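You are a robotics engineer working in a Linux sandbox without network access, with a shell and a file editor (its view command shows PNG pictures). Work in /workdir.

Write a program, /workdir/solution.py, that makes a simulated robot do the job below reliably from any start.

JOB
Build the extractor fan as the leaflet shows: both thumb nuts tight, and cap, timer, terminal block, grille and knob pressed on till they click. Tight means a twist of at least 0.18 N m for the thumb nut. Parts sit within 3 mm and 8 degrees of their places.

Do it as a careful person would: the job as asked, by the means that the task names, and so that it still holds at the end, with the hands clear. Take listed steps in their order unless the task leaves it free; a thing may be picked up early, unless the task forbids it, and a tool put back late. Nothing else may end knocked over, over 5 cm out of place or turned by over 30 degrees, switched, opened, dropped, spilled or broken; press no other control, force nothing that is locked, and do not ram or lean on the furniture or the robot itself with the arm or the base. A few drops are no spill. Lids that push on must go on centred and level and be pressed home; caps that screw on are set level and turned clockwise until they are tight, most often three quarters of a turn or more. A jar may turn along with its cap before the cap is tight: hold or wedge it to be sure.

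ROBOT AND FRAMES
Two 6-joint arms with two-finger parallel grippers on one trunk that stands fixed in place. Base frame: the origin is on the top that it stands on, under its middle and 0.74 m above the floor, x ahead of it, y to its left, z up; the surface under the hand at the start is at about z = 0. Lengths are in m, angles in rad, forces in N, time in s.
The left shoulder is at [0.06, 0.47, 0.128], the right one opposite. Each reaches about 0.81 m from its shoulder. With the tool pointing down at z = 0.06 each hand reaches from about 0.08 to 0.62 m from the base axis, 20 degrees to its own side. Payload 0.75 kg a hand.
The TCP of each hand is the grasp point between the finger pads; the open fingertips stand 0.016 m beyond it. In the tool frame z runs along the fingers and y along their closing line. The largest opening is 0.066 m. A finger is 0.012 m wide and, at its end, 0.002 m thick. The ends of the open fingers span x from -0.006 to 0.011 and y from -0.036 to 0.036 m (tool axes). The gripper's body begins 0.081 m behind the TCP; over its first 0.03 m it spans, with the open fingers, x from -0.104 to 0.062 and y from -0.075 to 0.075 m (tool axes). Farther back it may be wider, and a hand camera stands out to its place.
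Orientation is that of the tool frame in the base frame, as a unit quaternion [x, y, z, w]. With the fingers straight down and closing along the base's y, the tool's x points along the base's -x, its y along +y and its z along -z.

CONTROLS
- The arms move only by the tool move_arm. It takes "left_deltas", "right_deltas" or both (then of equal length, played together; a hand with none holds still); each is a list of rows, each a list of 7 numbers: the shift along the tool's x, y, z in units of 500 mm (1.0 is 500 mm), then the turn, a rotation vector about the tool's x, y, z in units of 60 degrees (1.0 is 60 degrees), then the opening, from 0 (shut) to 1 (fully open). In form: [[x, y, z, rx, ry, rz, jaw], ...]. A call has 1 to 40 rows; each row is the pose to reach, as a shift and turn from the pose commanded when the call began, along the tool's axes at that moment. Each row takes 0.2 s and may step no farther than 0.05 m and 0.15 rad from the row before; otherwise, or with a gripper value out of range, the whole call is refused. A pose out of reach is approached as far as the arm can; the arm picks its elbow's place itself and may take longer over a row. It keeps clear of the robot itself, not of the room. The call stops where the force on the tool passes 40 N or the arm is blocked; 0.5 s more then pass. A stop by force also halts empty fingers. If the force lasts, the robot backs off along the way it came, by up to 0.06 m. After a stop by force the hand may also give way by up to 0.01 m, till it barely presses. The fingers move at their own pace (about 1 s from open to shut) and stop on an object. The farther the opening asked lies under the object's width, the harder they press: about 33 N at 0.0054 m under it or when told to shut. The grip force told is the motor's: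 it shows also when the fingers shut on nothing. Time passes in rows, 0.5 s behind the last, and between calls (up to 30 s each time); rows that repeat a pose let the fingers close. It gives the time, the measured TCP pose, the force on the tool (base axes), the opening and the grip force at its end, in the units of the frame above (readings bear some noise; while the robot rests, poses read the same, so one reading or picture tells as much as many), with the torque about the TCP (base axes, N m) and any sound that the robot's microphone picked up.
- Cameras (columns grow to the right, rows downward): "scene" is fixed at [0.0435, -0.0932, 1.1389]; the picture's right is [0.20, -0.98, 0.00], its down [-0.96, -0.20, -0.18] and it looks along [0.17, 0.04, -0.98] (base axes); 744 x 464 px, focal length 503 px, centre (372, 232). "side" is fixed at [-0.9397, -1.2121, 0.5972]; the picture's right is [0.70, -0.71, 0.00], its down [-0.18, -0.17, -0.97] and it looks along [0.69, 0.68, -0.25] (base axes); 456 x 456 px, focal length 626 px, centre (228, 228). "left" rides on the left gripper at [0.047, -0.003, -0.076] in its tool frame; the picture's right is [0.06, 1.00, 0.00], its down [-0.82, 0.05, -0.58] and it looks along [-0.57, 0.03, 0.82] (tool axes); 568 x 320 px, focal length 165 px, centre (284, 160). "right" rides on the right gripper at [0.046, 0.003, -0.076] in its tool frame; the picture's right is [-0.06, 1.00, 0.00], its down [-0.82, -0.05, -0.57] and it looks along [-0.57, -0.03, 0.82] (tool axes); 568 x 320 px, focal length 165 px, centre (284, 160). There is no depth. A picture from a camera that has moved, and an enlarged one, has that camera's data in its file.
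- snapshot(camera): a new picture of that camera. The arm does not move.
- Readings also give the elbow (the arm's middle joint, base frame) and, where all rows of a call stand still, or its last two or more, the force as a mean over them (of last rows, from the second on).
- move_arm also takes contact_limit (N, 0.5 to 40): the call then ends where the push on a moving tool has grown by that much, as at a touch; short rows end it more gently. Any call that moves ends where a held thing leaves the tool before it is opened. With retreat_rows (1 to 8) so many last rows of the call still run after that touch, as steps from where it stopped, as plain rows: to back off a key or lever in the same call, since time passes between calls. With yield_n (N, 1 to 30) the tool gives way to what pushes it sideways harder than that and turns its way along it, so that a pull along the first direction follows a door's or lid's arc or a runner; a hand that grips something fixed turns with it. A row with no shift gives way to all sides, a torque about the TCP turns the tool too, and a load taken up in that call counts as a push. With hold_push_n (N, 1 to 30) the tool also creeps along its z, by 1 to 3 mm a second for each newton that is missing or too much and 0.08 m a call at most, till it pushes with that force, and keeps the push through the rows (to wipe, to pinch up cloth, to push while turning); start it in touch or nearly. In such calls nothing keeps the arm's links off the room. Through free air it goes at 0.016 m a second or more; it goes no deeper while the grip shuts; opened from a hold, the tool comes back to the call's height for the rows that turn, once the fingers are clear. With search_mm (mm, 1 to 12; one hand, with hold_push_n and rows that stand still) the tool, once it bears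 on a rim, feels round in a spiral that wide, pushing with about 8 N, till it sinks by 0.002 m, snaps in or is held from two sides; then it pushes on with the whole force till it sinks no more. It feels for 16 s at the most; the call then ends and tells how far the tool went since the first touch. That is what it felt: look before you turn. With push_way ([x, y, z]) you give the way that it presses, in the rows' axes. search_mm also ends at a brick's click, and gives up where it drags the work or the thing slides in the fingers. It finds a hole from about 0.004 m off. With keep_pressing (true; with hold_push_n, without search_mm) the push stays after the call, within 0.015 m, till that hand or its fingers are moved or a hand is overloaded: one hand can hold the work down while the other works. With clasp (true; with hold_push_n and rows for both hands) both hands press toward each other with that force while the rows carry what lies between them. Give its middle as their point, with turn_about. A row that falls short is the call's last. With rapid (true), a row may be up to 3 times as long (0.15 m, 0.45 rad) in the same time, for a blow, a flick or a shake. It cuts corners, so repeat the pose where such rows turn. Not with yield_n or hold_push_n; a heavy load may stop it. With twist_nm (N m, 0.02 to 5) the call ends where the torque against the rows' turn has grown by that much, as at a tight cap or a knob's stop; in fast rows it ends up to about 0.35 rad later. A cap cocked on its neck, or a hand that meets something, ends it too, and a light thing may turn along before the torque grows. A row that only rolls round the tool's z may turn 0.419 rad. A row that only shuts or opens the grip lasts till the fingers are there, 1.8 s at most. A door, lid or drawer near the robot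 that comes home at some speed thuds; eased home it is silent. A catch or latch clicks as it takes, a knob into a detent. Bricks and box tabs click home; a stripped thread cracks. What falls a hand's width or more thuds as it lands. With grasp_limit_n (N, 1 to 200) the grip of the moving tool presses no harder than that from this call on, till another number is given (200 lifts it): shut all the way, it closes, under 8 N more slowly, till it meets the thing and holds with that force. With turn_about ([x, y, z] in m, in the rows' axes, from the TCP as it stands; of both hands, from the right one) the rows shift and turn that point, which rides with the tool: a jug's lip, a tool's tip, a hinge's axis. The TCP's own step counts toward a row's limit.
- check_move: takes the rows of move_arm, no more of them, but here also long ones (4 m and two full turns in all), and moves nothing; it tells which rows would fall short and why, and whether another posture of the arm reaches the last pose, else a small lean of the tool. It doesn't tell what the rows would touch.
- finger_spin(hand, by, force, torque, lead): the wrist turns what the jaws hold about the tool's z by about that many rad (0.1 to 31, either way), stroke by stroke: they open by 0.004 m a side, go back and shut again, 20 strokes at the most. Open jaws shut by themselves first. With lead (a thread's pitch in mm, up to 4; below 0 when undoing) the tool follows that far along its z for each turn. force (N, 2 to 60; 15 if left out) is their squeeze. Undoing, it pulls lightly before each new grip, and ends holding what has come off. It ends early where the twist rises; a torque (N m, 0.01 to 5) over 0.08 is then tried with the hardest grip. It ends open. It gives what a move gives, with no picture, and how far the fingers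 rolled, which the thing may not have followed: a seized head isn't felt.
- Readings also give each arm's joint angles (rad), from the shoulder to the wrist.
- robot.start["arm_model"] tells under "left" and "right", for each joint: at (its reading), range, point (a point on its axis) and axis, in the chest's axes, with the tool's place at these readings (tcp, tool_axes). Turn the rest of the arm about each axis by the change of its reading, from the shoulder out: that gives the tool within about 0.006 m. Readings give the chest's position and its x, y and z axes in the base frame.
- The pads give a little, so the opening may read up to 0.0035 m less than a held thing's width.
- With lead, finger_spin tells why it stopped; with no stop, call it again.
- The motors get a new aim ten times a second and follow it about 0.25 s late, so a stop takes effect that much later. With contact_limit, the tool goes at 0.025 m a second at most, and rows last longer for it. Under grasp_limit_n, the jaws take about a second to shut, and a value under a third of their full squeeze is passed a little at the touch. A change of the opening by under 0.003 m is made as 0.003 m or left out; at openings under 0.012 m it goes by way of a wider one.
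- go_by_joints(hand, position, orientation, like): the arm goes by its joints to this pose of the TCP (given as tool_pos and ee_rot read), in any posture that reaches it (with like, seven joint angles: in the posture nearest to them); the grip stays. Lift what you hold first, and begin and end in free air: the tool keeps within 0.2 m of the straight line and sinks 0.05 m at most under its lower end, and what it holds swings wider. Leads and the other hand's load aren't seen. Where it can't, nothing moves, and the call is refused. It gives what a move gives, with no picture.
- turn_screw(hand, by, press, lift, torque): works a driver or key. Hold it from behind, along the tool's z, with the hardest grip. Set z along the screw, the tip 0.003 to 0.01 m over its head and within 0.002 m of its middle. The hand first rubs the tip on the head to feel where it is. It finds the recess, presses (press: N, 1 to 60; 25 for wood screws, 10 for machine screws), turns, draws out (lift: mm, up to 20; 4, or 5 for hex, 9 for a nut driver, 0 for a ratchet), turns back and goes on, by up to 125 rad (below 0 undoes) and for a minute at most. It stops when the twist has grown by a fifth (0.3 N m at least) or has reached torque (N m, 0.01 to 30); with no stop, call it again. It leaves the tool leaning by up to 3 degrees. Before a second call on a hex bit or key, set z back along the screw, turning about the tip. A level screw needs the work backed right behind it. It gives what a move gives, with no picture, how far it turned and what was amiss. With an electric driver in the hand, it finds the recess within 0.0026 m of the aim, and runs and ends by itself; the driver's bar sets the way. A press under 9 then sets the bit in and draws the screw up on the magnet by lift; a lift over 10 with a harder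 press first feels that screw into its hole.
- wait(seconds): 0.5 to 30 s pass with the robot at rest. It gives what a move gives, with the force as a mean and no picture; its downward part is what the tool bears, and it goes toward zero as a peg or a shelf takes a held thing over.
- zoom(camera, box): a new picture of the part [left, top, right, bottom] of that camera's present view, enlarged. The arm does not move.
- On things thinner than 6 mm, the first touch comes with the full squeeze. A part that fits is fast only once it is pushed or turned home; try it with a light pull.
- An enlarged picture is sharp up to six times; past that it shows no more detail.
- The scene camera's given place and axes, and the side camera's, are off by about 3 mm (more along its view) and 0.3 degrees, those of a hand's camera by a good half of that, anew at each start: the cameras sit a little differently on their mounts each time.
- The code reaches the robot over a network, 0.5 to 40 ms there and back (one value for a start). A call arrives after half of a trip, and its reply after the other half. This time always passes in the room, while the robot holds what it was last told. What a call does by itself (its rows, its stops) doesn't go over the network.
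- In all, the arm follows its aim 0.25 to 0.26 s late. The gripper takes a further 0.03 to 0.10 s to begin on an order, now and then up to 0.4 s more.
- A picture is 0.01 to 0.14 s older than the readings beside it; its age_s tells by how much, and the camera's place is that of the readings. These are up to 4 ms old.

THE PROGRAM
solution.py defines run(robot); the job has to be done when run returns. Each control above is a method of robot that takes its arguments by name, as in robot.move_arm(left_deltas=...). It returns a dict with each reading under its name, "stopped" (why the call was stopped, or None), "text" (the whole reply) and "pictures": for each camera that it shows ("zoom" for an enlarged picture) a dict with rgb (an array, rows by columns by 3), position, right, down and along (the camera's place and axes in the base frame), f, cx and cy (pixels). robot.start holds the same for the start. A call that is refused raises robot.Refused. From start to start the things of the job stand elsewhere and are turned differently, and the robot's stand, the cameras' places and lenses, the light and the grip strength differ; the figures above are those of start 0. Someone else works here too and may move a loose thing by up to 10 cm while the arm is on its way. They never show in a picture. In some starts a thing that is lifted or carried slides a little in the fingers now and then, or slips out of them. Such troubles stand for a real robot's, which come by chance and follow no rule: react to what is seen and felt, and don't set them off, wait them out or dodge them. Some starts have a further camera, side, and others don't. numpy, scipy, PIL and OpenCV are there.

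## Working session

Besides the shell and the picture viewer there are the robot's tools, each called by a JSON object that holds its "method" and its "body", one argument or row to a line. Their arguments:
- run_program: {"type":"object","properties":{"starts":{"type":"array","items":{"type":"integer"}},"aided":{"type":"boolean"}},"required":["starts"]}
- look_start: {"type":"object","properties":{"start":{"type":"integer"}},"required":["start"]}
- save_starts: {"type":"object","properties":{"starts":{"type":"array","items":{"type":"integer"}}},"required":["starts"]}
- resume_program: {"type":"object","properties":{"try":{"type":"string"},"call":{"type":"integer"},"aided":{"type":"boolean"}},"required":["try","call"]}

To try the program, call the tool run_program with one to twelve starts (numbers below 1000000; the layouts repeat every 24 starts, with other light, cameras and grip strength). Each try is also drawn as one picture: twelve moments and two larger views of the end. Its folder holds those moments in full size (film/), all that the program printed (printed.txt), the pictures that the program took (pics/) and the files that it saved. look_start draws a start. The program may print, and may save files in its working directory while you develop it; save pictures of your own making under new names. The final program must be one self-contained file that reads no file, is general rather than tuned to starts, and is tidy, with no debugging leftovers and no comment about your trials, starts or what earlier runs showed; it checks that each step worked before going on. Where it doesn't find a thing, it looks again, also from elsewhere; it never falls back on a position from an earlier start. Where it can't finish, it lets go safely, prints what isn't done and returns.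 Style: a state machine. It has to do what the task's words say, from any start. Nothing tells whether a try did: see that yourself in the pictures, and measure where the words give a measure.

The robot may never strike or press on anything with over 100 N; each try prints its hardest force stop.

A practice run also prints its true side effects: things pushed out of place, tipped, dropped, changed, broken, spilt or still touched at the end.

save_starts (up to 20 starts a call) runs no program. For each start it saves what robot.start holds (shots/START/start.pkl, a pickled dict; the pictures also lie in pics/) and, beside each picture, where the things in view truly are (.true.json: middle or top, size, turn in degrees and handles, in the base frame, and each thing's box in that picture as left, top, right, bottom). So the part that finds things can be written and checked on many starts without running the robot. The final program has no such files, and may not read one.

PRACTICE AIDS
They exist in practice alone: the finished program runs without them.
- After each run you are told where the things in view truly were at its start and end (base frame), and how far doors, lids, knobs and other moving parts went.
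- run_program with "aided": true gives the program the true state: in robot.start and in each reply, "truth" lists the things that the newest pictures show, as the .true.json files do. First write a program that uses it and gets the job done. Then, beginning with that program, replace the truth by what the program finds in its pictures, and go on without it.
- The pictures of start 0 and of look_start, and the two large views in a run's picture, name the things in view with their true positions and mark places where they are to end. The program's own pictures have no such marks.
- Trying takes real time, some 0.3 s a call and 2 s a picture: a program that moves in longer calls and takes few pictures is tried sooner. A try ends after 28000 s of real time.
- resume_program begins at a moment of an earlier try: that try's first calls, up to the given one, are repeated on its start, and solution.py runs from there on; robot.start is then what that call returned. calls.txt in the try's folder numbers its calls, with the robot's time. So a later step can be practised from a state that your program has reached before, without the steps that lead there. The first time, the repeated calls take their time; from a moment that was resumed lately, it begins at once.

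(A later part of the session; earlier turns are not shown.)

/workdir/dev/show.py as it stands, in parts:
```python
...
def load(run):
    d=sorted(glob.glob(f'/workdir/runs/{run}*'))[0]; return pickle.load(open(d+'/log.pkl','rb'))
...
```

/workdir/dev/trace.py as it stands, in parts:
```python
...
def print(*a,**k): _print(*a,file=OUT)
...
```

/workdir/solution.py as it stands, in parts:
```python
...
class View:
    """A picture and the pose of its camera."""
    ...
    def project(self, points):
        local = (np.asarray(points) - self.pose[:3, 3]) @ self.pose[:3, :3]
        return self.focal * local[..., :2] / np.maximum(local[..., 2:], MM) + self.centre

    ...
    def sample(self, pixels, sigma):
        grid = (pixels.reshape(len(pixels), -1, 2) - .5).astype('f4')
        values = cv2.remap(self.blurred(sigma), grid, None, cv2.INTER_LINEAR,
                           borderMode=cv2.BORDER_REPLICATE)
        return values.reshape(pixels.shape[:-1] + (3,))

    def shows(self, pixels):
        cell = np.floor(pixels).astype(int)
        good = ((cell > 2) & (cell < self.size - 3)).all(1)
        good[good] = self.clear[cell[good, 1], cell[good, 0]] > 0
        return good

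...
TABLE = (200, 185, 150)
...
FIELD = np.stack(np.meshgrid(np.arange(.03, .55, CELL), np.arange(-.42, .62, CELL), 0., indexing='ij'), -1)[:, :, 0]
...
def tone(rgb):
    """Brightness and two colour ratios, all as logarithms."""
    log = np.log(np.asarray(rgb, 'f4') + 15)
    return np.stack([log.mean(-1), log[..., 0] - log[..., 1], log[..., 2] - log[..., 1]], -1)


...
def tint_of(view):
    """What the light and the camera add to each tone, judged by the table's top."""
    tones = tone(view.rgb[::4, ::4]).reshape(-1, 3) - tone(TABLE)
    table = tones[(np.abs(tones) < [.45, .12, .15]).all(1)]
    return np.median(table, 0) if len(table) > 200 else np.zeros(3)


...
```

View /workdir/pics/m2.png

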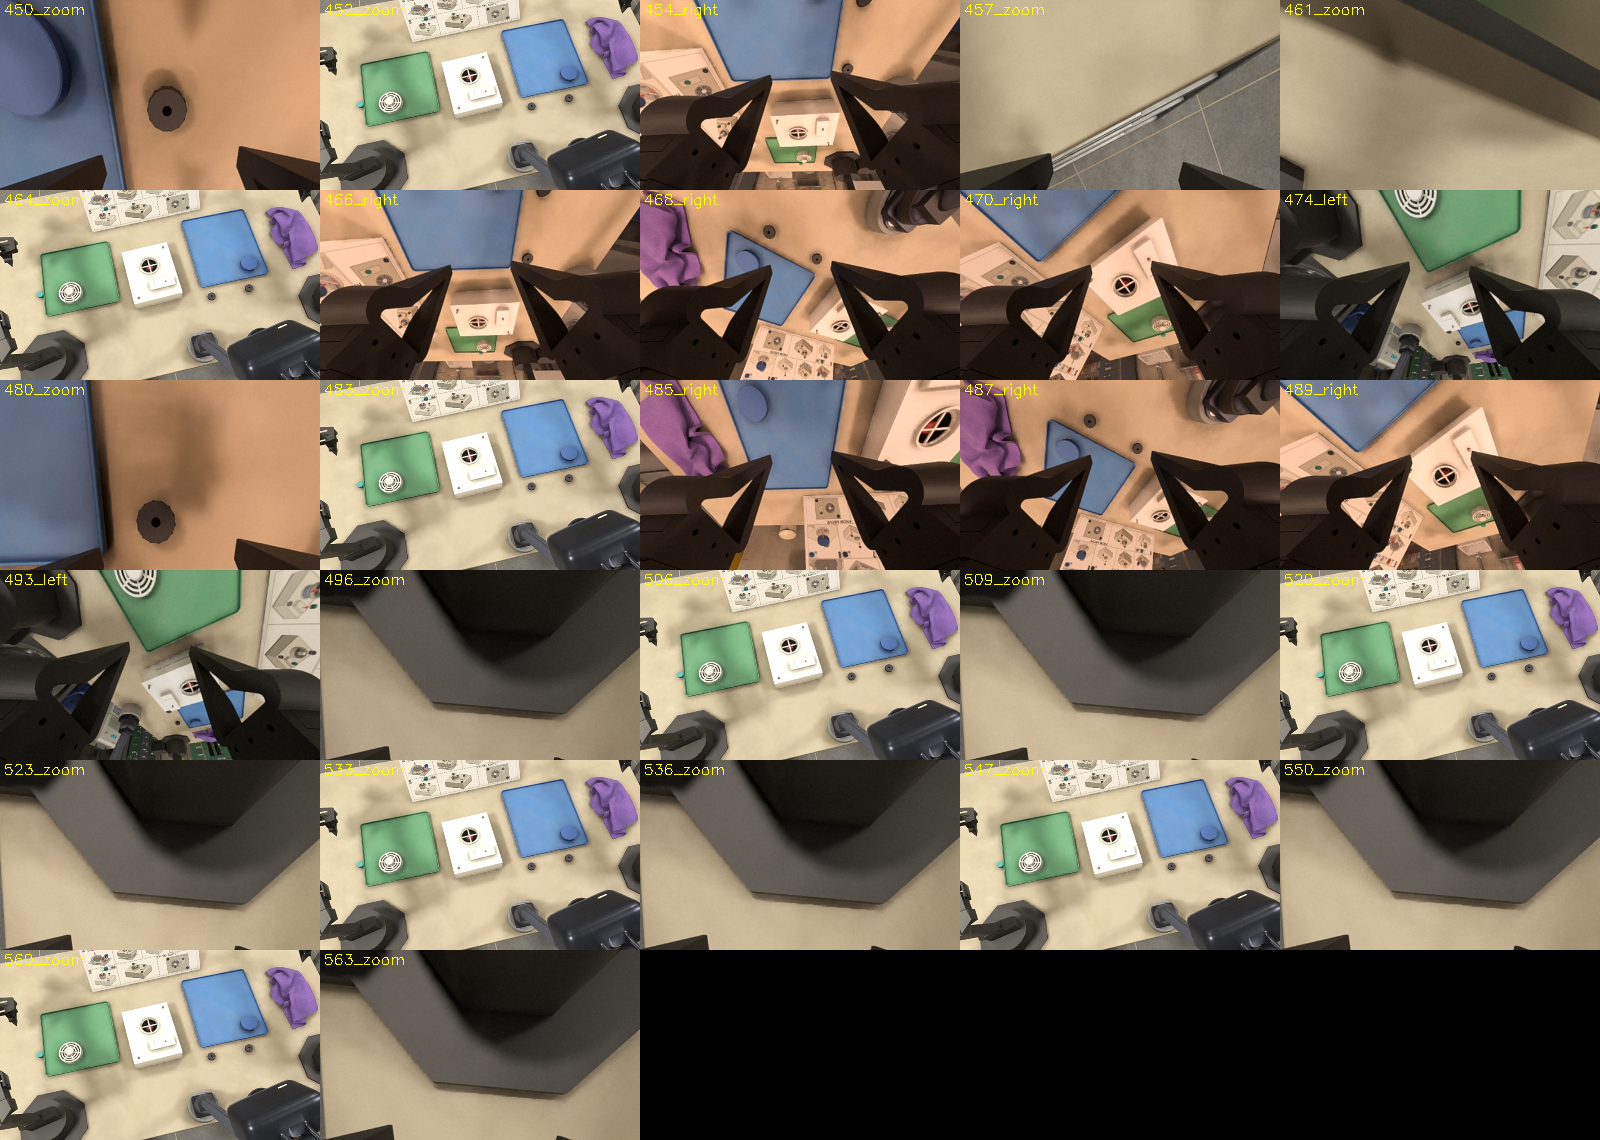

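```bash
cd /workdir && cat runs/051_start327/pics/496_zoom.json; echo; sed -n 440,470p runs/051_start327/calls.txt | tr '\n' ';'; echo; ls runs | awk -F_ '{print $1}' | sort -u | tail -12 | tr '\n' ' '; ls runs/050_start122; ls runs/050_start122/pics | head -30 | tr '\n' ' '; cat dev/trace.py; sed -n 140,343p src/b_vision.py
```

```text
{"position": [0.0561, 0.3407, 0.1752], "right": [0.9901, -0.0591, 0.1274], "down": [-0.0876, -0.9689, 0.2314], "along": [0.1099, -0.2403, -0.9645], "f": 443.3, "cx": 269.2, "cy": 403.4, "age_s": 0.035}
440 757.1 s move_arm;441 757.2 s snapshot;442 760.4 s move_arm;443 760.4 s snapshot;444 765.5 s move_arm;445 770.4 s move_arm;446 771.2 s move_arm;447 771.2 s snapshot;448 776.8 s move_arm;449 776.8 s zoom;450 782.6 s move_arm;451 783.6 s move_arm;452 784.7 s move_arm;453 785.5 s go_by_joints;454 787.6 s move_arm;455 788.9 s move_arm;456 789.7 s go_by_joints;457 794.7 s move_arm;458 796.2 s move_arm;459 796.2 s zoom;460 801.5 s move_arm;461 802.6 s move_arm;462 802.6 s zoom;463 808.5 s move_arm;464 809.5 s move_arm;465 810.6 s move_arm;466 811.4 s go_by_joints;467 813.5 s move_arm;468 814.8 s move_arm;469 815.6 s go_by_joints;470 820.6 s move_arm;
040 041 042 043 044 045 046 047 048 049 050 051 calls.txt
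film
film.png
log.pkl
moves.pkl
pics
printed.txt
solution.py
states.pkl
trace.txt
000_left.json 000_left.png 000_right.json 000_right.png 000_scene.json 000_scene.png 000_side.json 000_side.png 002_scene.json 002_scene.png 005_zoom.json 005_zoom.png 007_zoom.json 007_zoom.png 010_zoom.json 010_zoom.png 012_zoom.json 012_zoom.png 015_zoom.json 015_zoom.png 017_zoom.json 017_zoom.png 020_zoom.json 020_zoom.png 024_zoom.json 024_zoom.png 027_scene.json 027_scene.png 028_scene.json 028_scene.png 

# ---- tracing, checkpoints
import traceback, io
RESUME=None
MAXCALLS,MAXTIME,T0=1700,4200,time.time()
class Proxy:
    def __init__(self,robot,n=0): self._r=robot; self.n=n; self.start=robot.start; self.Refused=robot.Refused; self.last=robot.start
    def __getattr__(self,k):
        f=getattr(self._r,k)
        def g(**kw):
            self.n+=1
            if self.n>MAXCALLS or time.time()-T0>MAXTIME: print('CAPPED'); raise SystemExit
            r=f(**kw)
            if k not in('snapshot','zoom'):
                self.last=r
                extra=[l for l in r['text'].split('\n') if l and not l.startswith(('left_','right_','t:','chest','stops so far','left joints allow','right joints allow'))]
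                if extra: print('    !',self.n,extra)
            return r
        return g
def wrap(cls,name):
    def deco(h):
        f=getattr(cls,name); setattr(cls,name,lambda *a,**k:h(f,*a,**k))
    return deco
_fit=fit; LAST=[]
def fit(views,shape,pose,*a,**k):
    r=_fit(views,shape,pose,*a,**k); LAST.append((views[0],r[0],r[1])); return r
def pack(view):
    d={k:v for k,v in view.__dict__.items() if k!='blurs'}; d['pose']=d['pose'].copy(); d['clear']=cv2.imencode('.png',d['clear'])[1] if d['clear'].ndim==2 and d['clear'].shape[1]>1 else d['clear']; d['rgb']=None if d['rgb'] is None else cv2.imencode('.jpg',d['rgb'],[1,97])[1]; return d
def unpack(d):
    v=unview(dict(d)); v.rgb=cv2.imdecode(d['rgb'],1); v.clear=cv2.imdecode(d['clear'],0); return v
def world(J): return [(p.name,p.pose.copy() if p.known else None,'arm' if isinstance(p.host,Arm) else p.host and p.host.name) for p in J.parts+J.trays]
@wrap(Bench,'measure')
def _(f,J,arm,part,doubt,view=None):
    p0=part; part=J.face_of(part); before=part.pose.copy(); LAST.clear()
    try: f(J,arm,p0,doubt,view)
    finally:
        print('    see',len(LOG),part.name,' '.join('%.2f'%l[2] for l in LAST),mm(between(before,part.pose)))
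        LOG.append(dict(tag=part.name,view=pack(LAST[0][0]),M=part.pose.copy(),before=before,world=world(J),doubt=doubt,i=J.parts.index(part)))
@wrap(Bench,'measure_load')
def _(f,J,arm,part):
    before=part.pose.copy(); LAST.clear()
    try: f(J,arm,part)
    finally:
        c=between(before,part.pose); T=arm.pose[:3,:3].T; pads=apply(arm.pose,PADS)
        print('    load',len(LOG),part.name,'%.2f (%.2f)'%(LAST[-1][2],max(l[2] for l in LAST[:-1])),mm(np.r_[T@(apply(part.pose@inv(before),pads)-pads),T@c[3:]]))
        LOG.append(dict(tag=part.name,view=pack(LAST[0][0]),M=part.pose.copy(),before=before,world=world(J),load=arm.pose,i=J.parts.index(part)))
@wrap(Bench,'identify')
def _(f,J,views,part,guesses=()):
    before=part.pose.copy(); w=world(J); r=f(J,views,part,guesses); fits=r[0]
    print('    rec',len(LOG),part.name,len(views),[('%.2f'%s,'c%.2f'%colour_match(views[-1],part,p),p[2,:3].round(1).tolist()) for s,p in fits],mm(apply(fits[0][1],part.size*UP/2)-part.middle) if fits else '')
    LOG.append(dict(tag=part.name,view=pack(views[-1]),M=fits[0][1] if fits else before,before=before,world=w,rec=J.floor_of(part),i=J.parts.index(part)))
    return r
@wrap(Bench,'find')
def _(f,J,view,part):
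    r=f(J,view,part)
    if hasattr(view,'tool'):
        print('    find',len(LOG),part.name,r and mm(part.middle)); LOG.append(dict(tag='stock',view=pack(view),world=world(J)))
    return r
MOVES=[]
@wrap(Arm,'send')
def _(f,A,aims,**k):
    d=dict(side=A.side,n=A.robot.n,aim0=A.aim.copy(),q0=A.joints.copy(),aims=np.array(aims),by=sys._getframe(2).f_code.co_name,up=sys._getframe(3).f_code.co_name,held=JOB.todo and JOB.part.host is A and JOB.part.name)
    try: f(A,aims,**k)
    finally: d.update(q1=A.joints.copy(),F=A.reply[A.side+'_contact_force'],T=A.reply[A.side+'_torque']); MOVES.append(d)
@wrap(Arm,'creep')
def _(f,A,pose,*a):
    f(A,pose,*a); MOVES[-1].update(goal=A.joints_for(pose),err=between(pose,A.pose)); CREEPS.append('%.1f'%(norm(between(pose,A.pose)[:2])/MM))
CREEPS=[]
@wrap(Bench,'take_stock')
def _(f,J,view):
    w=world(J); d=pack(view); f(J,view); w2=world(J)
    print('    stock',len(LOG),[(n,None if b is None else mm(b[:2,3]).round().tolist()) for (n,a,_),(_,b,_) in zip(w,w2) if b is None or a is not None and np.abs(a-b).max()>1e-6]); LOG.append(dict(tag='stock',view=d,world=w2,was=w))
@wrap(Arm,'calibrate')
def _(f,A,s,*a):
    r=f(A,s,*a); LOG.append(dict(tag='cal',view=pack(LAST[-1][0]),M=LAST[-1][1],score=LAST[-1][2],sight=s[-1],side=A.side))
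    if len(s)>=7: print('    cal',r[1].round(1),mm(between(a[0],r[0])))
    return r
def rel(A):
    p=JOB.part
    if p.host is A and p.on and JOB.spot is None: return mm(np.r_[(p.pose[:3,3]-apply(p.on.pose,p.seat))])
    return ''
@wrap(Arm,'settle')
def _(f,A,pose,*a):
    CREEPS.clear(); r=f(A,pose,*a); print('    settle',' '.join(CREEPS),mm(between(pose,A.pose))); return r
@wrap(Arm,'push')
def _(f,A,d,F):
    p=A.pose; f(A,d,F); print('    push %.1f %g'%(d/MM,F),mm(between(p,A.pose)),rel(A),A.reply[A.side+'_contact_force'])
@wrap(Arm,'twist')
def _(f,A,a):
    r=f(A,a); OUT.write(' %.2f'%r); return r
@wrap(Arm,'regain_aim')
def _(f,A):
    f(A); print('    regain',((A.joints-A.aim-A.sag(A.joints))*1e3).round(1))
@wrap(Arm,'grip')
def _(f,A,o,*a):
    f(A,o,*a)
    if o==0: print('    grip',A.opening,A.reply[A.side+'_finger_force'])
def snapshot(J):
    idx=lambda x:None if x is None else x.side if isinstance(x,Arm) else J.parts.index(x)
    return dict(arms=[{k:getattr(a,k) for k in('flaws','jaw','aim','heading','astray','mount','reply','told','joints','opening','sounds','shunned','barred')}|{'reply':{k:v for k,v in a.reply.items() if k not in('pictures','truth')},'wide':pack(a.wide)|{'rgb':None}} for a in J.arms],
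      parts=[(idx(p.host),p.local,p.ruled_out,p.fast,p.upset) for p in J.parts+J.trays],todo=[idx(p) for p in J.todo],cal=[a.side for a in J.calibrated],arm=J.arm.side,eye=J.eye.side,scene=pack(J.scene)|{'rgb':None},
      rest={k:v for k,v in J.__dict__.items() if isinstance(v,(int,float,bool,str,np.ndarray,type(None)))})
def restore(J,S):
    get=lambda x:None if x is None else getattr(J,x) if isinstance(x,str) else J.parts[x]
    for a,d in zip(J.arms,S['arms']): a.__dict__.update(d); a.wide=unview(d['wide'])
    for p,(h,l,r,*x) in zip(J.parts+J.trays,S['parts']): p.host,p.local,p.ruled_out,p.fast,p.upset=get(h),l,r,bool(x and x[0]),bool(x[1:] and x[1])
    J.todo=[get(i) for i in S['todo']]; J.calibrated=[get(s) for s in S['cal']]; J.arm=get(S['arm']); J.eye=get(S.get('eye',S['arm'])); J.scene=unview(S['scene']); J.__dict__.update(S['rest'])
    for n in J.nuts:
        if n not in J.todo: J.merge_into_hood(n)
    if J.held_width is None: J.held_width=J.arm.opening
STATES=[]
def _state(name):
    @wrap(Job,name)
    def _(f,J):
        print('[%d] %s %s t=%d'%(J.robot.n,name,J.todo[0].name if J.todo else '',J.robot.last.get('t',0))); STATES.append((J.robot.n,name,pickle.dumps(snapshot(J))))
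        return f(J)
for _n in 'survey learn_left learn_right place_plate inspect find_top plan pick relay mount steady tighten press check recover finish sweep give_up'.split():
    if hasattr(Job,_n): _state(_n)
def run(robot):
    global JOB
    try:
        if RESUME:
            n,name,S,start=pickle.loads(RESUME); px=Proxy(robot,n); px.start=start; JOB=Job(px); restore(JOB,pickle.loads(S)); JOB.run(getattr(JOB,name))
        else:
            JOB=Job(Proxy(robot)); JOB.run(JOB.survey)
    except SystemExit: pass
    except Exception: traceback.print_exc(file=sys.stdout)
    finally:
        save(); pickle.dump(MOVES,open('moves.pkl','wb')); st=dict(JOB.robot.start); st['pictures']={k:{**v,'rgb':v['rgb']*0} for k,v in st['pictures'].items()}; pickle.dump((STATES,st),open('states.pkl','wb'))
        import builtins; open('trace.txt','w').write(OUT.getvalue()); builtins.print('\n'.join(l for l in OUT.getvalue().split('\n') if not l.startswith((' ','[')) and 'in place' not in l)[-700:],'left:',[p.name for p in JOB.todo])
import sys
OUT=io.StringIO()
_print=print
def print(*a,**k): _print(*a,file=OUT)
traceback.print_exc=lambda file=None:OUT.write(traceback.format_exc()+'CRASH\n')
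    def cast(self, eye, rays):
        """Depth, normal and colour of the first surface that each ray meets."""
        depth = np.full(len(rays), np.inf)
        normal, colour = np.zeros((len(rays), 3)), np.full((len(rays), 3), np.nan)
        with np.errstate(divide='ignore', invalid='ignore'):
            for solids, hit in ((self.boxes, hit_boxes), (self.cones, hit_cones)):
                if len(solids):
                    new_depth, new_normal, which = hit(solids, eye, rays)
                    nearer = new_depth < depth
                    depth[nearer], normal[nearer] = new_depth[nearer], new_normal[nearer]
                    colour[nearer] = solids[which[nearer], -3:]
        return depth, normal, colour


class Squashed:
    """A shape pressed thinner along one axis."""

    def __init__(self, shape, axis, ratio):
        self.shape, self.points, self.soft = shape, shape.points, shape.soft
        self.squash = np.eye(3) - (1 - ratio) * np.outer(axis, axis)

    def outline(self, eye):
        return [vectors @ self.squash for vectors in self.shape.outline(eye @ inv(self.squash))]

    def cast(self, eye, rays):
        return self.shape.cast(eye @ inv(self.squash), rays @ inv(self.squash))


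def hit_boxes(boxes, eye, rays):
    c, s = boxes[:, 6], boxes[:, 7]
    x, y, z = (eye - boxes[:, :3]).T
    dx, dy, dz = rays.T[..., None]
    start = np.array([c * x + s * y, c * y - s * x, z])[:, None]
    way = np.array([c * dx + s * dy, c * dy - s * dx, dz + 0 * c])
    middle, half = -start / way, boxes[:, 3:6].T[:, None] / np.abs(way)
    near = middle - half
    depth = near.max(0)
    depth[~((depth < (middle + half).min(0)) & (depth > 0))] = np.inf
    i, which = np.arange(len(rays)), depth.argmin(1)
    face = near[:, i, which].argmax(0)
    nx, ny, nz = np.eye(3)[face].T * -np.sign(way[face, i, which])
    c, s = c[which], s[which]
    return depth[i, which], np.c_[c * nx - s * ny, s * nx + c * ny, nz], which


def hit_cones(cones, eye, rays):
    x, y, r0, z0, r1, z1 = cones[:, :6].T
    x, y = eye[0] - x, eye[1] - y
    dx, dy, dz = rays.T[..., None]
    flat = np.abs(z1 - z0) < 1e-7
    slope = np.where(flat, 0, (r1 - r0) / (z1 - z0))
    r = r0 + slope * (eye[2] - z0)
    a, b = dx * dx + dy * dy - (slope * dz) ** 2, x * dx + y * dy - r * slope * dz
    root = np.sqrt(b * b - a * (x * x + y * y - r * r))
    depth = np.where(flat, (z0 - eye[2]) / dz, (-b - np.sign(z1 - z0) * root) / a)
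    x, y, z = x + depth * dx, y + depth * dy, eye[2] + depth * dz
    r = np.hypot(x, y)
    within = np.where(flat, (r - r0) * (r - r1), (z - z0) * (z - z1)) <= 0
    depth = np.where(within & (depth > 0), depth, np.inf)
    i, which = np.arange(len(rays)), depth.argmin(1)
    length = np.hypot(r1 - r0, z1 - z0)
    outward = ((z1 - z0) / length)[which] / r[i, which]
    normal = np.c_[x[i, which] * outward, y[i, which] * outward, ((r0 - r1) / length)[which]]
    return depth[i, which], normal, which


class Edges:
    """The edge points of a shape that a view shows, and the change of colour expected across them."""

    def __init__(self, view, shape, pose, others=(), limit=1400):
        self.view = view
        eye = apply(inv(pose), view.pose[:3, 3])
        self.points, self.tangents = shape.outline(eye)
        self.index = np.arange(len(self.points))
        self.steps = np.zeros_like(self.points)
        ahead = (apply(pose, self.points) - view.pose[:3, 3]) @ view.pose[:3, 2]
        seen = np.flatnonzero(view.shows(view.project(apply(pose, self.points))) & (ahead > .01))
        if len(seen) > limit:
            seen = seen[np.linspace(0, len(seen) - 1, limit).astype(int)]
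        self.keep(seen)
        if not len(seen):
            return
        ahead = ahead[seen]
        pixels, _, across = self.drawn(pose)
        beside = np.vstack([pixels + 1.2 * across, pixels - 1.2 * across])
        depth, normal, colour = shape.cast(eye, view.rays(beside) @ pose[:3, :3])
        colour *= .55 + .45 * np.clip(normal @ pose[2, :3], -.3, 1)[:, None]
        depth, step = depth.reshape(2, -1), colour[:len(seen)] - colour[len(seen):]
        slack = .5 * MM + 8 * ahead / view.focal
        with np.errstate(invalid='ignore', divide='ignore'):
            contour = ~(np.abs(depth[0] - depth[1]) < 2 * slack)
            faint = norm(step, axis=1) < 12
            self.steps = step / norm(step, axis=1)[:, None]
        self.steps[faint] = np.nan
        curved = self.index >= len(shape.points)
        soft = np.r_[shape.soft, True][np.where(curved, -1, self.index)]
        good = (np.abs(depth.min(0) - ahead) < slack + 7 * MM * curved) & (contour | ~(faint | soft))
        beside = np.vstack([pixels + 3 * across, pixels - 3 * across])
        for other, place in others:
            depth = other.cast(apply(inv(place), view.pose[:3, 3]), view.rays(beside) @ place[:3, :3])[0]
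            good &= depth.reshape(2, -1).min(0) > ahead - MM
        self.keep(good)

    def __len__(self):
        return len(self.points)

    def keep(self, which):
        self.points, self.tangents = self.points[which], self.tangents[which]
        self.steps, self.index = self.steps[which], self.index[which]

    def drawn(self, pose):
        """Pixels, with the directions along and across the edge."""
        pixels = self.view.project(apply(pose, self.points))
        along = self.view.project(apply(pose, self.points + .1 * MM * self.tangents)) - pixels
        along /= norm(along, axis=1)[:, None] + 1e-12
        return pixels, along, along[:, ::-1] * [1, -1]

    def contrast(self, a, b):
        """How well the colours on the two sides (point, place, rgb) agree with an edge."""
        expected = ((a - b) * np.nan_to_num(self.steps)[:, None]).sum(-1)
        value = np.where(np.isnan(self.steps[:, :1]), .8 * norm(a - b, axis=-1), expected)
        return np.maximum(value, 0) / ((a + b).mean(-1) / 2 + 60)

    def match(self, pose, reach):
        """Look for the picture's edge within about reach pixels across each point."""
        pixels, along, self.across = self.drawn(pose)
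        cell = max(1, round(reach / 6))
        count = int(np.ceil(reach / cell)) + 2
        offsets = np.arange(-count, count + 1) * float(cell)
        line = pixels[:, None] + offsets[:, None] * self.across[:, None]
        colour = sum(self.view.sample(line + k * along[:, None], .7 * cell) for k in (-2, 0, 2)) / 3
        value, offsets = self.contrast(colour[:, 2:], colour[:, :-2]), offsets[2:-2]
        before, peak, after = value[:, :-2], value[:, 1:-1], value[:, 2:]
        merit = (peak > before) * (peak >= after) * peak / (peak + .15) * np.exp(-.75 * (offsets / reach) ** 2)
        i, j = np.arange(len(self)), merit.argmax(1)
        before, peak, after = before[i, j], peak[i, j], after[i, j]
        fine = np.clip(.5 * (before - after) / np.minimum(before - 2 * peak + after, -1e-9), -.5, .5)
        self.found = pixels + (offsets[j] + cell * fine)[:, None] * self.across
        self.washed_out = colour.min((1, 2)) > 240
        self.weight = (merit[i, j] > 0) * peak ** 2 / (peak ** 2 + .06 ** 2)

    def misfit(self, pose):
        """Distances to the matched edges in pixels, and how they depend on a change of pose."""
        view, world = self.view, apply(pose, self.points)
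        local = apply(inv(view.pose), world)
        slope = np.c_[self.across, -(self.across * local[:, :2]).sum(1) / local[:, 2]]
        slope = slope * (view.focal / local[:, 2:]) @ view.pose[:3, :3].T
        distance = ((self.found - view.project(world)) * self.across).sum(1)
        return distance, np.c_[slope, np.cross(world - pose[:3, 3], slope)]


def fit(views, shape, pose, spread, reaches=(10, 6, 4, 2.5, 2.5), others=(), prior=None, tolerance=1.6):
    """Pull a shape onto the pictures' edges; spread is the doubt about each part of the prior pose,
    or a matrix whose columns are the changes that it may have undergone.

    Returns the pose, the share of its edges that were found, and its covariance."""
    prior = pose if prior is None else prior
    changes = np.diag(spread) if np.ndim(spread) == 1 else spread
    stiffness = inv(changes @ changes.T)
    drawn_at = None
    for reach in reaches:
        if drawn_at is None or np.abs(between(drawn_at, pose) * [1, 1, 1, .05, .05, .05]).max() > MM:
            edges = [e for e in (Edges(view, shape, pose, others) for view in views) if len(e)]
            drawn_at = pose
        if sum(map(len, edges)) < 12:
            return prior, 0., inv(stiffness)
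        for edge in edges:
            edge.match(pose, reach)
        strength = np.concatenate([edge.weight for edge in edges])
        for width in (.6, .35, .35, .35):
            distance, slope = (np.concatenate(x) for x in zip(*(edge.misfit(pose) for edge in edges)))
            agree = strength / (1 + (distance / (reach * width)) ** 2) ** 2
            weight = agree * min(1, 60 / max(agree.sum(), 1)) / max(1, reach / 4) ** 2
            normal = slope.T @ (slope * weight[:, None]) + stiffness
            pull = slope.T @ (weight * distance) + stiffness @ between(pose, prior)
            pose = moved(pose, np.linalg.solve(normal, pull))
    found = (strength / (1 + (distance / tolerance) ** 4)).sum()
    return pose, found / sum(len(edge) - .7 * edge.washed_out.sum() for edge in edges), inv(normal)


def best_shift(view, shape, pose, reach, others=()):
    """Slide the shape's edges over the picture; returns the best score and its shift in pixels."""
    edges = Edges(view, shape, pose, others, 300)
    if len(edges) < 10:
        return 0., np.zeros(2)
    pixels, _, across = edges.drawn(pose)
    cell = max(1.5, reach / 14)
    ticks = np.arange(-int(reach / cell), int(reach / cell) + 1) * cell
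    shifts = np.stack(np.meshgrid(ticks, ticks), -1).reshape(-1, 2)
    sides = [view.sample((pixels + sign * cell * across)[:, None] + shifts, round(.7 * cell, 1))
             for sign in (1, -1)]
    value = edges.contrast(*sides)
    score = (value / (value + .12)).mean(0)
    return score.max(), shifts[score.argmax()]


def shifted_in(view, pose, shift):
    """The pose swung about the camera, so that it moves by shift in the picture."""
    pixel = np.clip(view.project(pose[:3, 3]), 0, view.size)
    a, b = view.rays(pixel), view.rays(pixel + shift)
    swing, eye = turn(np.cross(a, b) / norm(a) / norm(b)), view.pose[:3, 3]
    return frame(swing, eye - swing @ eye) @ pose
```

```bash
cd /workdir && ls shots | wc -l && ls -d runs/* | wc -l && cat > dev/t65.py <<'P'
import sys,glob,json,os; sys.path[:0]=['/workdir']
import numpy as np, cv2
from solution import *
def view(f):
    j=json.load(open(f[:-4]+'.json')); j['rgb']=cv2.imread(f)[...,::-1].copy(); return View(j)
def mode(v):
    px=v.project(FIELD[::3,::3].reshape(-1,3)); px=px[v.shows(px)]
    t=tone(v.sample(px,.7))-tone(TABLE); t=t[(np.abs(t)<[.7,.35,.35]).all(1)]
    if len(t)<50: return np.full(3,np.nan),0
    h,a,b=np.histogram2d(t[:,1],t[:,2],70,[[-.35,.35]]*2); h=cv2.GaussianBlur(h,(0,0),2); i,j=np.unravel_index(h.argmax(),h.shape)
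    s=t[(np.abs(t[:,1:]-[a[i]+.005,b[j]+.005])<.04).all(1)]
    return np.median(s,0),len(s)
seen=set(); R=[]
for d in sorted(glob.glob('runs/*'))+sorted(glob.glob('shots/*')):
    s=d.split('start')[-1].split('/')[-1]
    if s in seen or not os.path.exists(d+'/pics/000_scene.png') or not os.path.exists(d+'/pics/000_right.png'): continue
    seen.add(s); r=[]
    for c in ('scene','left','right'):
        v=view(f'{d}/pics/000_{c}.png'); m,n=mode(v); r.append([*m,n,*tint_of(v)])
    R.append((int(s),np.array(r)))
A=np.array([r for _,r in R]); np.set_printoptions(precision=3,suppress=True,linewidth=200)
print(len(R))
for k,c in enumerate(('scene','left','right')):
    print(c,'mean',np.nanmean(A[:,k,:3],0),'sd',np.nanstd(A[:,k,:3],0),'min',np.nanmin(A[:,k,:3],0),'max',np.nanmax(A[:,k,:3],0), 'n min',A[:,k,3].min())
for s,r in R:
    for k in range(3):
        if not (np.abs(r[k,1:3])<[.1,.12]).all() or np.abs(r[k,1:3]-r[k,5:7]).max()>.04: print(s,k,r[k])
P
python dev/t65.py
```

```text
20
183
126
scene mean [-0.032  0.003  0.029] sd [0.09  0.028 0.032] min [-0.249 -0.083 -0.069] max [0.203 0.081 0.096] n min 4574.0
left mean [-0.006 -0.001  0.033] sd [0.098 0.029 0.035] min [-0.228 -0.084 -0.05 ] max [0.308 0.074 0.147] n min 1407.0
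right mean [ 0.181 -0.052  0.138] sd [0.11  0.036 0.048] min [-0.213 -0.129 -0.018] max [0.338 0.121 0.199] n min 421.0
0 1 [   0.036    0.003    0.018 2542.      -0.086   -0.02     0.078]
0 2 [  0.337  -0.072   0.192 814.     -0.037  -0.016   0.079]
3 2 [  0.161  -0.022   0.126 858.     -0.085   0.014   0.048]
5 1 [   0.005    0.005    0.003 2717.      -0.067   -0.021    0.068]
14 2 [  0.275  -0.061   0.175 945.     -0.045  -0.018   0.084]
6 1 [   0.143   -0.039    0.052 2262.       0.043   -0.059    0.116]
6 2 [  0.315  -0.074   0.186 696.      0.056  -0.052   0.067]
1 0 [  -0.036    0.058   -0.008 7812.      -0.214    0.028    0.079]
1 2 [  0.238  -0.049   0.137 606.     -0.153   0.003   0.058]
2 0 [   0.038   -0.01     0.019 7717.      -0.089   -0.026    0.086]
10 0 [   0.058   -0.009    0.028 7601.      -0.128   -0.029    0.105]
10 1 [   0.19    -0.002    0.028 3760.       0.052   -0.013    0.083]
10 2 [  0.254  -0.05    0.149 767.     -0.119   0.      0.044]
12 2 [   0.221   -0.089    0.12  1047.      -0.129   -0.045    0.051]
4 0 [   0.174    0.006    0.039 8054.      -0.104   -0.021    0.124]
4 1 [   0.044    0.005    0.032 3052.      -0.024   -0.008    0.08 ]
4 2 [  0.132  -0.065   0.188 678.     -0.13   -0.013   0.071]
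7 2 [   0.172   -0.058    0.159 1047.      -0.073   -0.03     0.072]
9 2 [  0.272  -0.025   0.107 806.     -0.073   0.017   0.037]
11 0 [  -0.049    0.02     0.002 7613.      -0.098   -0.003    0.052]
11 2 [  0.312  -0.066   0.145 906.     -0.111  -0.02    0.055]
13 0 [   0.196   -0.007    0.046 8585.       0.031   -0.026    0.093]
13 1 [   0.104    0.042    0.015 2075.      -0.043    0.025    0.078]
13 2 [  0.336  -0.073   0.191 808.     -0.043  -0.052   0.066]
15 2 [  0.162  -0.08    0.169 697.     -0.12   -0.032   0.052]
8 2 [  0.048  -0.005   0.061 870.     -0.192   0.043  -0.041]
16 2 [  0.087  -0.072   0.164 883.     -0.151  -0.026   0.076]
17 1 [   0.1      0.014    0.032 2357.      -0.043   -0.004    0.107]
17 2 [  0.338  -0.072   0.192 758.     -0.021   0.004   0.064]
18 2 [  0.335  -0.072   0.183 748.      0.012   0.008   0.056]
19 2 [  0.204  -0.021   0.101 915.     -0.074   0.022   0.034]
27 2 [  0.142  -0.026   0.082 634.     -0.122   0.016  -0.011]
32 0 [   0.009   -0.028    0.031 7511.      -0.119   -0.049    0.089]
32 1 [   0.16    -0.008    0.024 2532.       0.058   -0.034    0.093]
32 2 [  0.16   -0.077   0.153 760.     -0.133  -0.044   0.047]
25 2 [ -0.082  -0.057   0.148 953.     -0.203  -0.018   0.062]
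26 2 [   0.222   -0.091    0.187 1045.       0.023   -0.058    0.103]
30 2 [  0.197  -0.109   0.199 978.     -0.023  -0.077   0.106]
33 1 [   0.114    0.004    0.034 2878.      -0.048   -0.016    0.104]
33 2 [  0.178  -0.094   0.18  967.     -0.106  -0.047   0.077]
34 2 [   0.204   -0.071    0.171 1051.      -0.03    -0.041    0.09 ]
36 1 [   0.228    0.005    0.028 2839.      -0.011   -0.021    0.092]
36 2 [  0.271  -0.048   0.134 981.     -0.033  -0.012   0.061]
40 0 [  -0.011    0.011    0.035 8586.      -0.209   -0.024    0.122]
41 1 [   0.027    0.007    0.032 2138.      -0.002   -0.023    0.097]
41 2 [   0.191   -0.066    0.158 1022.      -0.115   -0.016    0.056]
42 2 [  0.338  -0.072   0.192 835.      0.107   0.002   0.087]
43 1 [  -0.041   -0.003    0.02  2413.      -0.149   -0.018    0.079]
43 2 [  0.333  -0.072   0.182 701.     -0.105  -0.013   0.04 ]
24 2 [   0.126   -0.085    0.19  1143.      -0.091   -0.04     0.101]
28 2 [  0.222  -0.039   0.124 623.     -0.11    0.017   0.03 ]
29 2 [  0.071  -0.023   0.134 992.     -0.135   0.01    0.053]
31 1 [  -0.147    0.019   -0.013 2703.      -0.155    0.002    0.039]
31 2 [  0.18   -0.033   0.121 634.     -0.138   0.019   0.049]
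35 1 [  -0.092   -0.018    0.039 2758.      -0.105   -0.031    0.091]
35 2 [   0.041   -0.007    0.136 1044.      -0.217    0.036    0.054]
37 2 [  0.151  -0.054   0.139 917.     -0.122  -0.015   0.065]
38 2 [  0.104  -0.056   0.135 966.     -0.112  -0.015   0.045]
39 0 [   0.1     -0.009    0.031 8326.      -0.078   -0.029    0.102]
39 1 [   0.03     0.009    0.014 1993.      -0.076   -0.011    0.079]
39 2 [  0.296  -0.066   0.167 771.     -0.099  -0.023   0.058]
51 1 [  -0.015    0.024    0.017 3196.      -0.099   -0.009    0.099]
51 2 [  0.217  -0.031   0.093 486.     -0.147   0.021  -0.004]
56 2 [  0.023  -0.003   0.088 822.     -0.158   0.035   0.022]
48 2 [   0.205   -0.049    0.137 1094.      -0.056   -0.018    0.057]
49 2 [  0.227  -0.052   0.131 593.     -0.167  -0.001   0.048]
50 2 [  0.063  -0.092   0.183 870.     -0.162  -0.051   0.093]
52 2 [  0.252  -0.09    0.191 986.      0.009  -0.059   0.101]
53 1 [   0.081    0.001    0.037 2363.       0.016   -0.018    0.099]
53 2 [  0.272  -0.106   0.185 864.     -0.058  -0.06    0.083]
54 2 [  0.171  -0.02    0.139 882.     -0.068   0.018   0.06 ]
55 2 [   0.143   -0.067    0.174 1102.      -0.096   -0.036    0.089]
57 2 [  0.283  -0.07    0.175 752.     -0.105  -0.021   0.063]
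58 2 [   0.288   -0.071    0.173 1043.      -0.012   -0.028    0.08 ]
59 2 [   0.164   -0.043    0.124 1089.      -0.066   -0.009    0.05 ]
60 2 [  0.261  -0.045   0.155 807.     -0.106   0.004   0.032]
61 2 [   0.167   -0.072    0.145 1249.      -0.092   -0.057    0.078]
62 2 [  0.126  -0.064   0.143 874.     -0.122  -0.02    0.05 ]
63 0 [  -0.041    0.034   -0.001 7390.      -0.168    0.007    0.077]
63 2 [  0.259  -0.019   0.128 757.     -0.076   0.03    0.055]
64 1 [   0.204    0.03     0.009 2668.       0.083    0.009    0.083]
65 2 [  0.24   -0.045   0.106 874.     -0.066  -0.003   0.034]
66 2 [   0.246   -0.043    0.129 1007.      -0.033    0.003    0.06 ]
67 2 [  -0.012   -0.101    0.191 1032.      -0.224   -0.06     0.098]
72 2 [  0.186  -0.061   0.155 935.     -0.089  -0.013   0.06 ]
73 2 [  0.129  -0.033   0.124 964.     -0.163  -0.011   0.047]
74 2 [  0.143  -0.044   0.142 808.     -0.129   0.001   0.055]
75 2 [  0.337  -0.072   0.192 421.     -0.096   0.028   0.042]
76 2 [  0.217  -0.022   0.142 975.     -0.045   0.017   0.062]
85 0 [   0.028    0.007    0.032 7194.      -0.117   -0.015    0.1  ]
85 1 [   0.01     0.013    0.009 2090.      -0.075   -0.009    0.077]
77 2 [   0.219   -0.067    0.145 1105.      -0.066   -0.038    0.071]
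78 2 [  0.245  -0.072   0.188 887.      0.007  -0.03    0.08 ]
79 0 [   0.114    0.043   -0.018 7550.      -0.061    0.021    0.061]
79 1 [   0.124   -0.025    0.016 2673.      -0.024   -0.041    0.085]
80 2 [  0.124  -0.055   0.148 758.     -0.069  -0.019   0.056]
81 1 [   0.117   -0.017    0.04  4009.       0.032   -0.03     0.083]
81 2 [  0.153  -0.069   0.153 890.     -0.133  -0.033   0.053]
82 2 [  0.091  -0.055   0.13  887.     -0.143  -0.006   0.036]
83 0 [   0.015   -0.024    0.017 7957.      -0.075   -0.044    0.06 ]
83 1 [   0.076   -0.009    0.006 3456.      -0.034   -0.035    0.073]
83 2 [  0.307  -0.061   0.124 900.     -0.062  -0.01    0.054]
84 2 [  0.312  -0.057   0.153 969.     -0.034  -0.006   0.066]
86 2 [  0.322  -0.072   0.147 556.     -0.072   0.033  -0.023]
87 1 [   0.184    0.003    0.007 3036.      -0.016   -0.024    0.053]
87 2 [  0.251  -0.048   0.14  758.     -0.067  -0.011   0.063]
88 1 [   0.09     0.026   -0.035 2273.      -0.078    0.006    0.038]
88 2 [ -0.158   0.032  -0.015 682.     -0.096   0.011   0.042]
89 2 [  0.139  -0.101   0.164 924.     -0.137  -0.054   0.064]
100 1 [   0.092   -0.012    0.03  3504.       0.01    -0.03     0.087]
100 2 [  0.185  -0.061   0.145 795.     -0.091  -0.018   0.049]
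102 1 [   0.087    0.006    0.028 1969.      -0.103   -0.023    0.11 ]
102 2 [  0.073  -0.038   0.135 810.     -0.093   0.001   0.038]
103 2 [  0.164  -0.061   0.123 729.     -0.103  -0.019   0.057]
104 1 [  -0.034   -0.011    0.012 1802.      -0.039   -0.026    0.068]
104 2 [  0.319  -0.068   0.15  526.     -0.114  -0.018   0.049]
105 0 [   0.039    0.025    0.021 7807.      -0.17    -0.015    0.11 ]
105 1 [   0.048    0.013    0.008 3514.       0.002   -0.013    0.067]
105 2 [   0.101   -0.035    0.136 1062.      -0.122    0.001    0.055]
90 1 [   0.012    0.014    0.023 2014.      -0.001   -0.017    0.093]
90 2 [  0.334  -0.071   0.182 712.     -0.059  -0.007   0.059]
91 2 [  0.155  -0.053   0.131 906.     -0.067  -0.013   0.046]
96 0 [   0.203   -0.031    0.045 7659.      -0.015   -0.06     0.105]
96 2 [   0.125   -0.063    0.167 1029.      -0.104   -0.03     0.07 ]
97 0 [   0.088    0.018    0.032 8072.      -0.081   -0.012    0.105]
97 2 [  0.043  -0.055   0.142 600.     -0.058  -0.035   0.065]
98 2 [  0.083  -0.081   0.151 990.     -0.088  -0.044   0.071]
99 1 [  -0.042    0.013    0.031 2751.      -0.055   -0.014    0.088]
99 2 [  0.156  -0.129   0.174 805.     -0.122  -0.072   0.075]
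106 2 [  0.164  -0.111   0.194 924.     -0.069  -0.072   0.084]
107 2 [   0.131   -0.093    0.161 1125.      -0.129   -0.046    0.069]
108 2 [   0.121   -0.093    0.161 1215.      -0.179   -0.056    0.072]
109 2 [  0.333  -0.072   0.178 758.     -0.049  -0.015   0.049]
110 1 [   0.152   -0.011    0.054 2501.       0.018   -0.032    0.111]
110 2 [   0.256   -0.057    0.166 1109.      -0.107   -0.019    0.072]
111 2 [  0.238  -0.059   0.149 805.     -0.09   -0.027   0.048]
113 0 [  -0.024   -0.001    0.017 7322.      -0.097   -0.025    0.069]
113 2 [  0.227  -0.067   0.144 821.     -0.075  -0.018   0.051]
114 2 [  0.287  -0.059   0.146 961.     -0.055  -0.013   0.049]
115 2 [   0.286   -0.076    0.199 1097.      -0.004   -0.032    0.099]
120 2 [   0.24    -0.049    0.153 1081.      -0.059   -0.012    0.061]
121 2 [  0.269  -0.083   0.155 608.     -0.151  -0.034   0.067]
122 2 [  0.243  -0.074   0.166 941.     -0.031  -0.035   0.076]
123 1 [   0.18    -0.004    0.014 3354.       0.027   -0.021    0.082]
123 2 [  0.338  -0.072   0.192 435.     -0.096  -0.017   0.038]
124 1 [  -0.049   -0.006    0.017 2226.      -0.146   -0.035    0.079]
124 2 [   0.169   -0.063    0.125 1068.      -0.115   -0.035    0.042]
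125 1 [   0.047    0.003    0.009 2375.      -0.032   -0.024    0.083]
125 2 [  0.267  -0.05    0.144 747.     -0.123  -0.006   0.047]
127 1 [   0.037    0.006    0.021 2757.      -0.041   -0.008    0.082]
127 2 [  0.269  -0.081   0.163 640.     -0.12   -0.031   0.054]
128 2 [  0.046  -0.097   0.19  851.     -0.134  -0.053   0.09 ]
129 2 [  0.18   -0.053   0.141 946.     -0.081  -0.011   0.05 ]
130 2 [  0.155  -0.052   0.14  763.     -0.073  -0.02    0.048]
131 0 [  -0.012    0.009    0.015 7588.      -0.071   -0.011    0.056]
131 2 [   0.275   -0.044    0.145 1027.      -0.037   -0.004    0.059]
132 2 [  0.257  -0.042   0.142 878.     -0.04    0.009   0.053]
133 2 [   0.234   -0.062    0.14  1078.      -0.073   -0.022    0.056]
1057 2 [  0.167  -0.028   0.127 903.     -0.118   0.004   0.051]
20 2 [   0.148   -0.046    0.129 1045.      -0.077   -0.012    0.072]
206 1 [   0.009   -0.016    0.031 2613.      -0.03    -0.034    0.086]
206 2 [  0.247  -0.066   0.169 938.     -0.115  -0.02    0.058]
21 1 [   0.139   -0.042    0.031 3193.      -0.06    -0.057    0.095]
21 2 [  0.051   0.022  -0.014 889.     -0.051   0.005   0.044]
22 2 [  0.187  -0.073   0.134 941.     -0.078  -0.049   0.056]
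23 2 [  0.132  -0.035   0.106 970.     -0.091  -0.005   0.036]
327 1 [  -0.088    0.019    0.009 2198.      -0.108   -0.01     0.077]
327 2 [  0.154   0.121   0.044 715.      0.165   0.113   0.048]
448 1 [   0.046   -0.01     0.017 2073.      -0.021   -0.036    0.067]
448 2 [  0.138  -0.043   0.104 772.     -0.118  -0.004   0.018]
569 2 [   0.262   -0.049    0.139 1025.      -0.009   -0.012    0.056]
690 0 [   0.018    0.02     0.018 8417.      -0.102   -0.011    0.09 ]
690 2 [  0.265  -0.039   0.141 824.     -0.023   0.015   0.045]
811 1 [   0.079   -0.037    0.147 1407.       0.044   -0.026    0.111]
811 2 [  0.169  -0.077   0.168 943.     -0.122  -0.026   0.061]
936 1 [  -0.096   -0.003    0.022 2802.      -0.142   -0.014    0.077]
936 2 [  0.337  -0.072   0.188 479.     -0.074   0.01    0.019]
```

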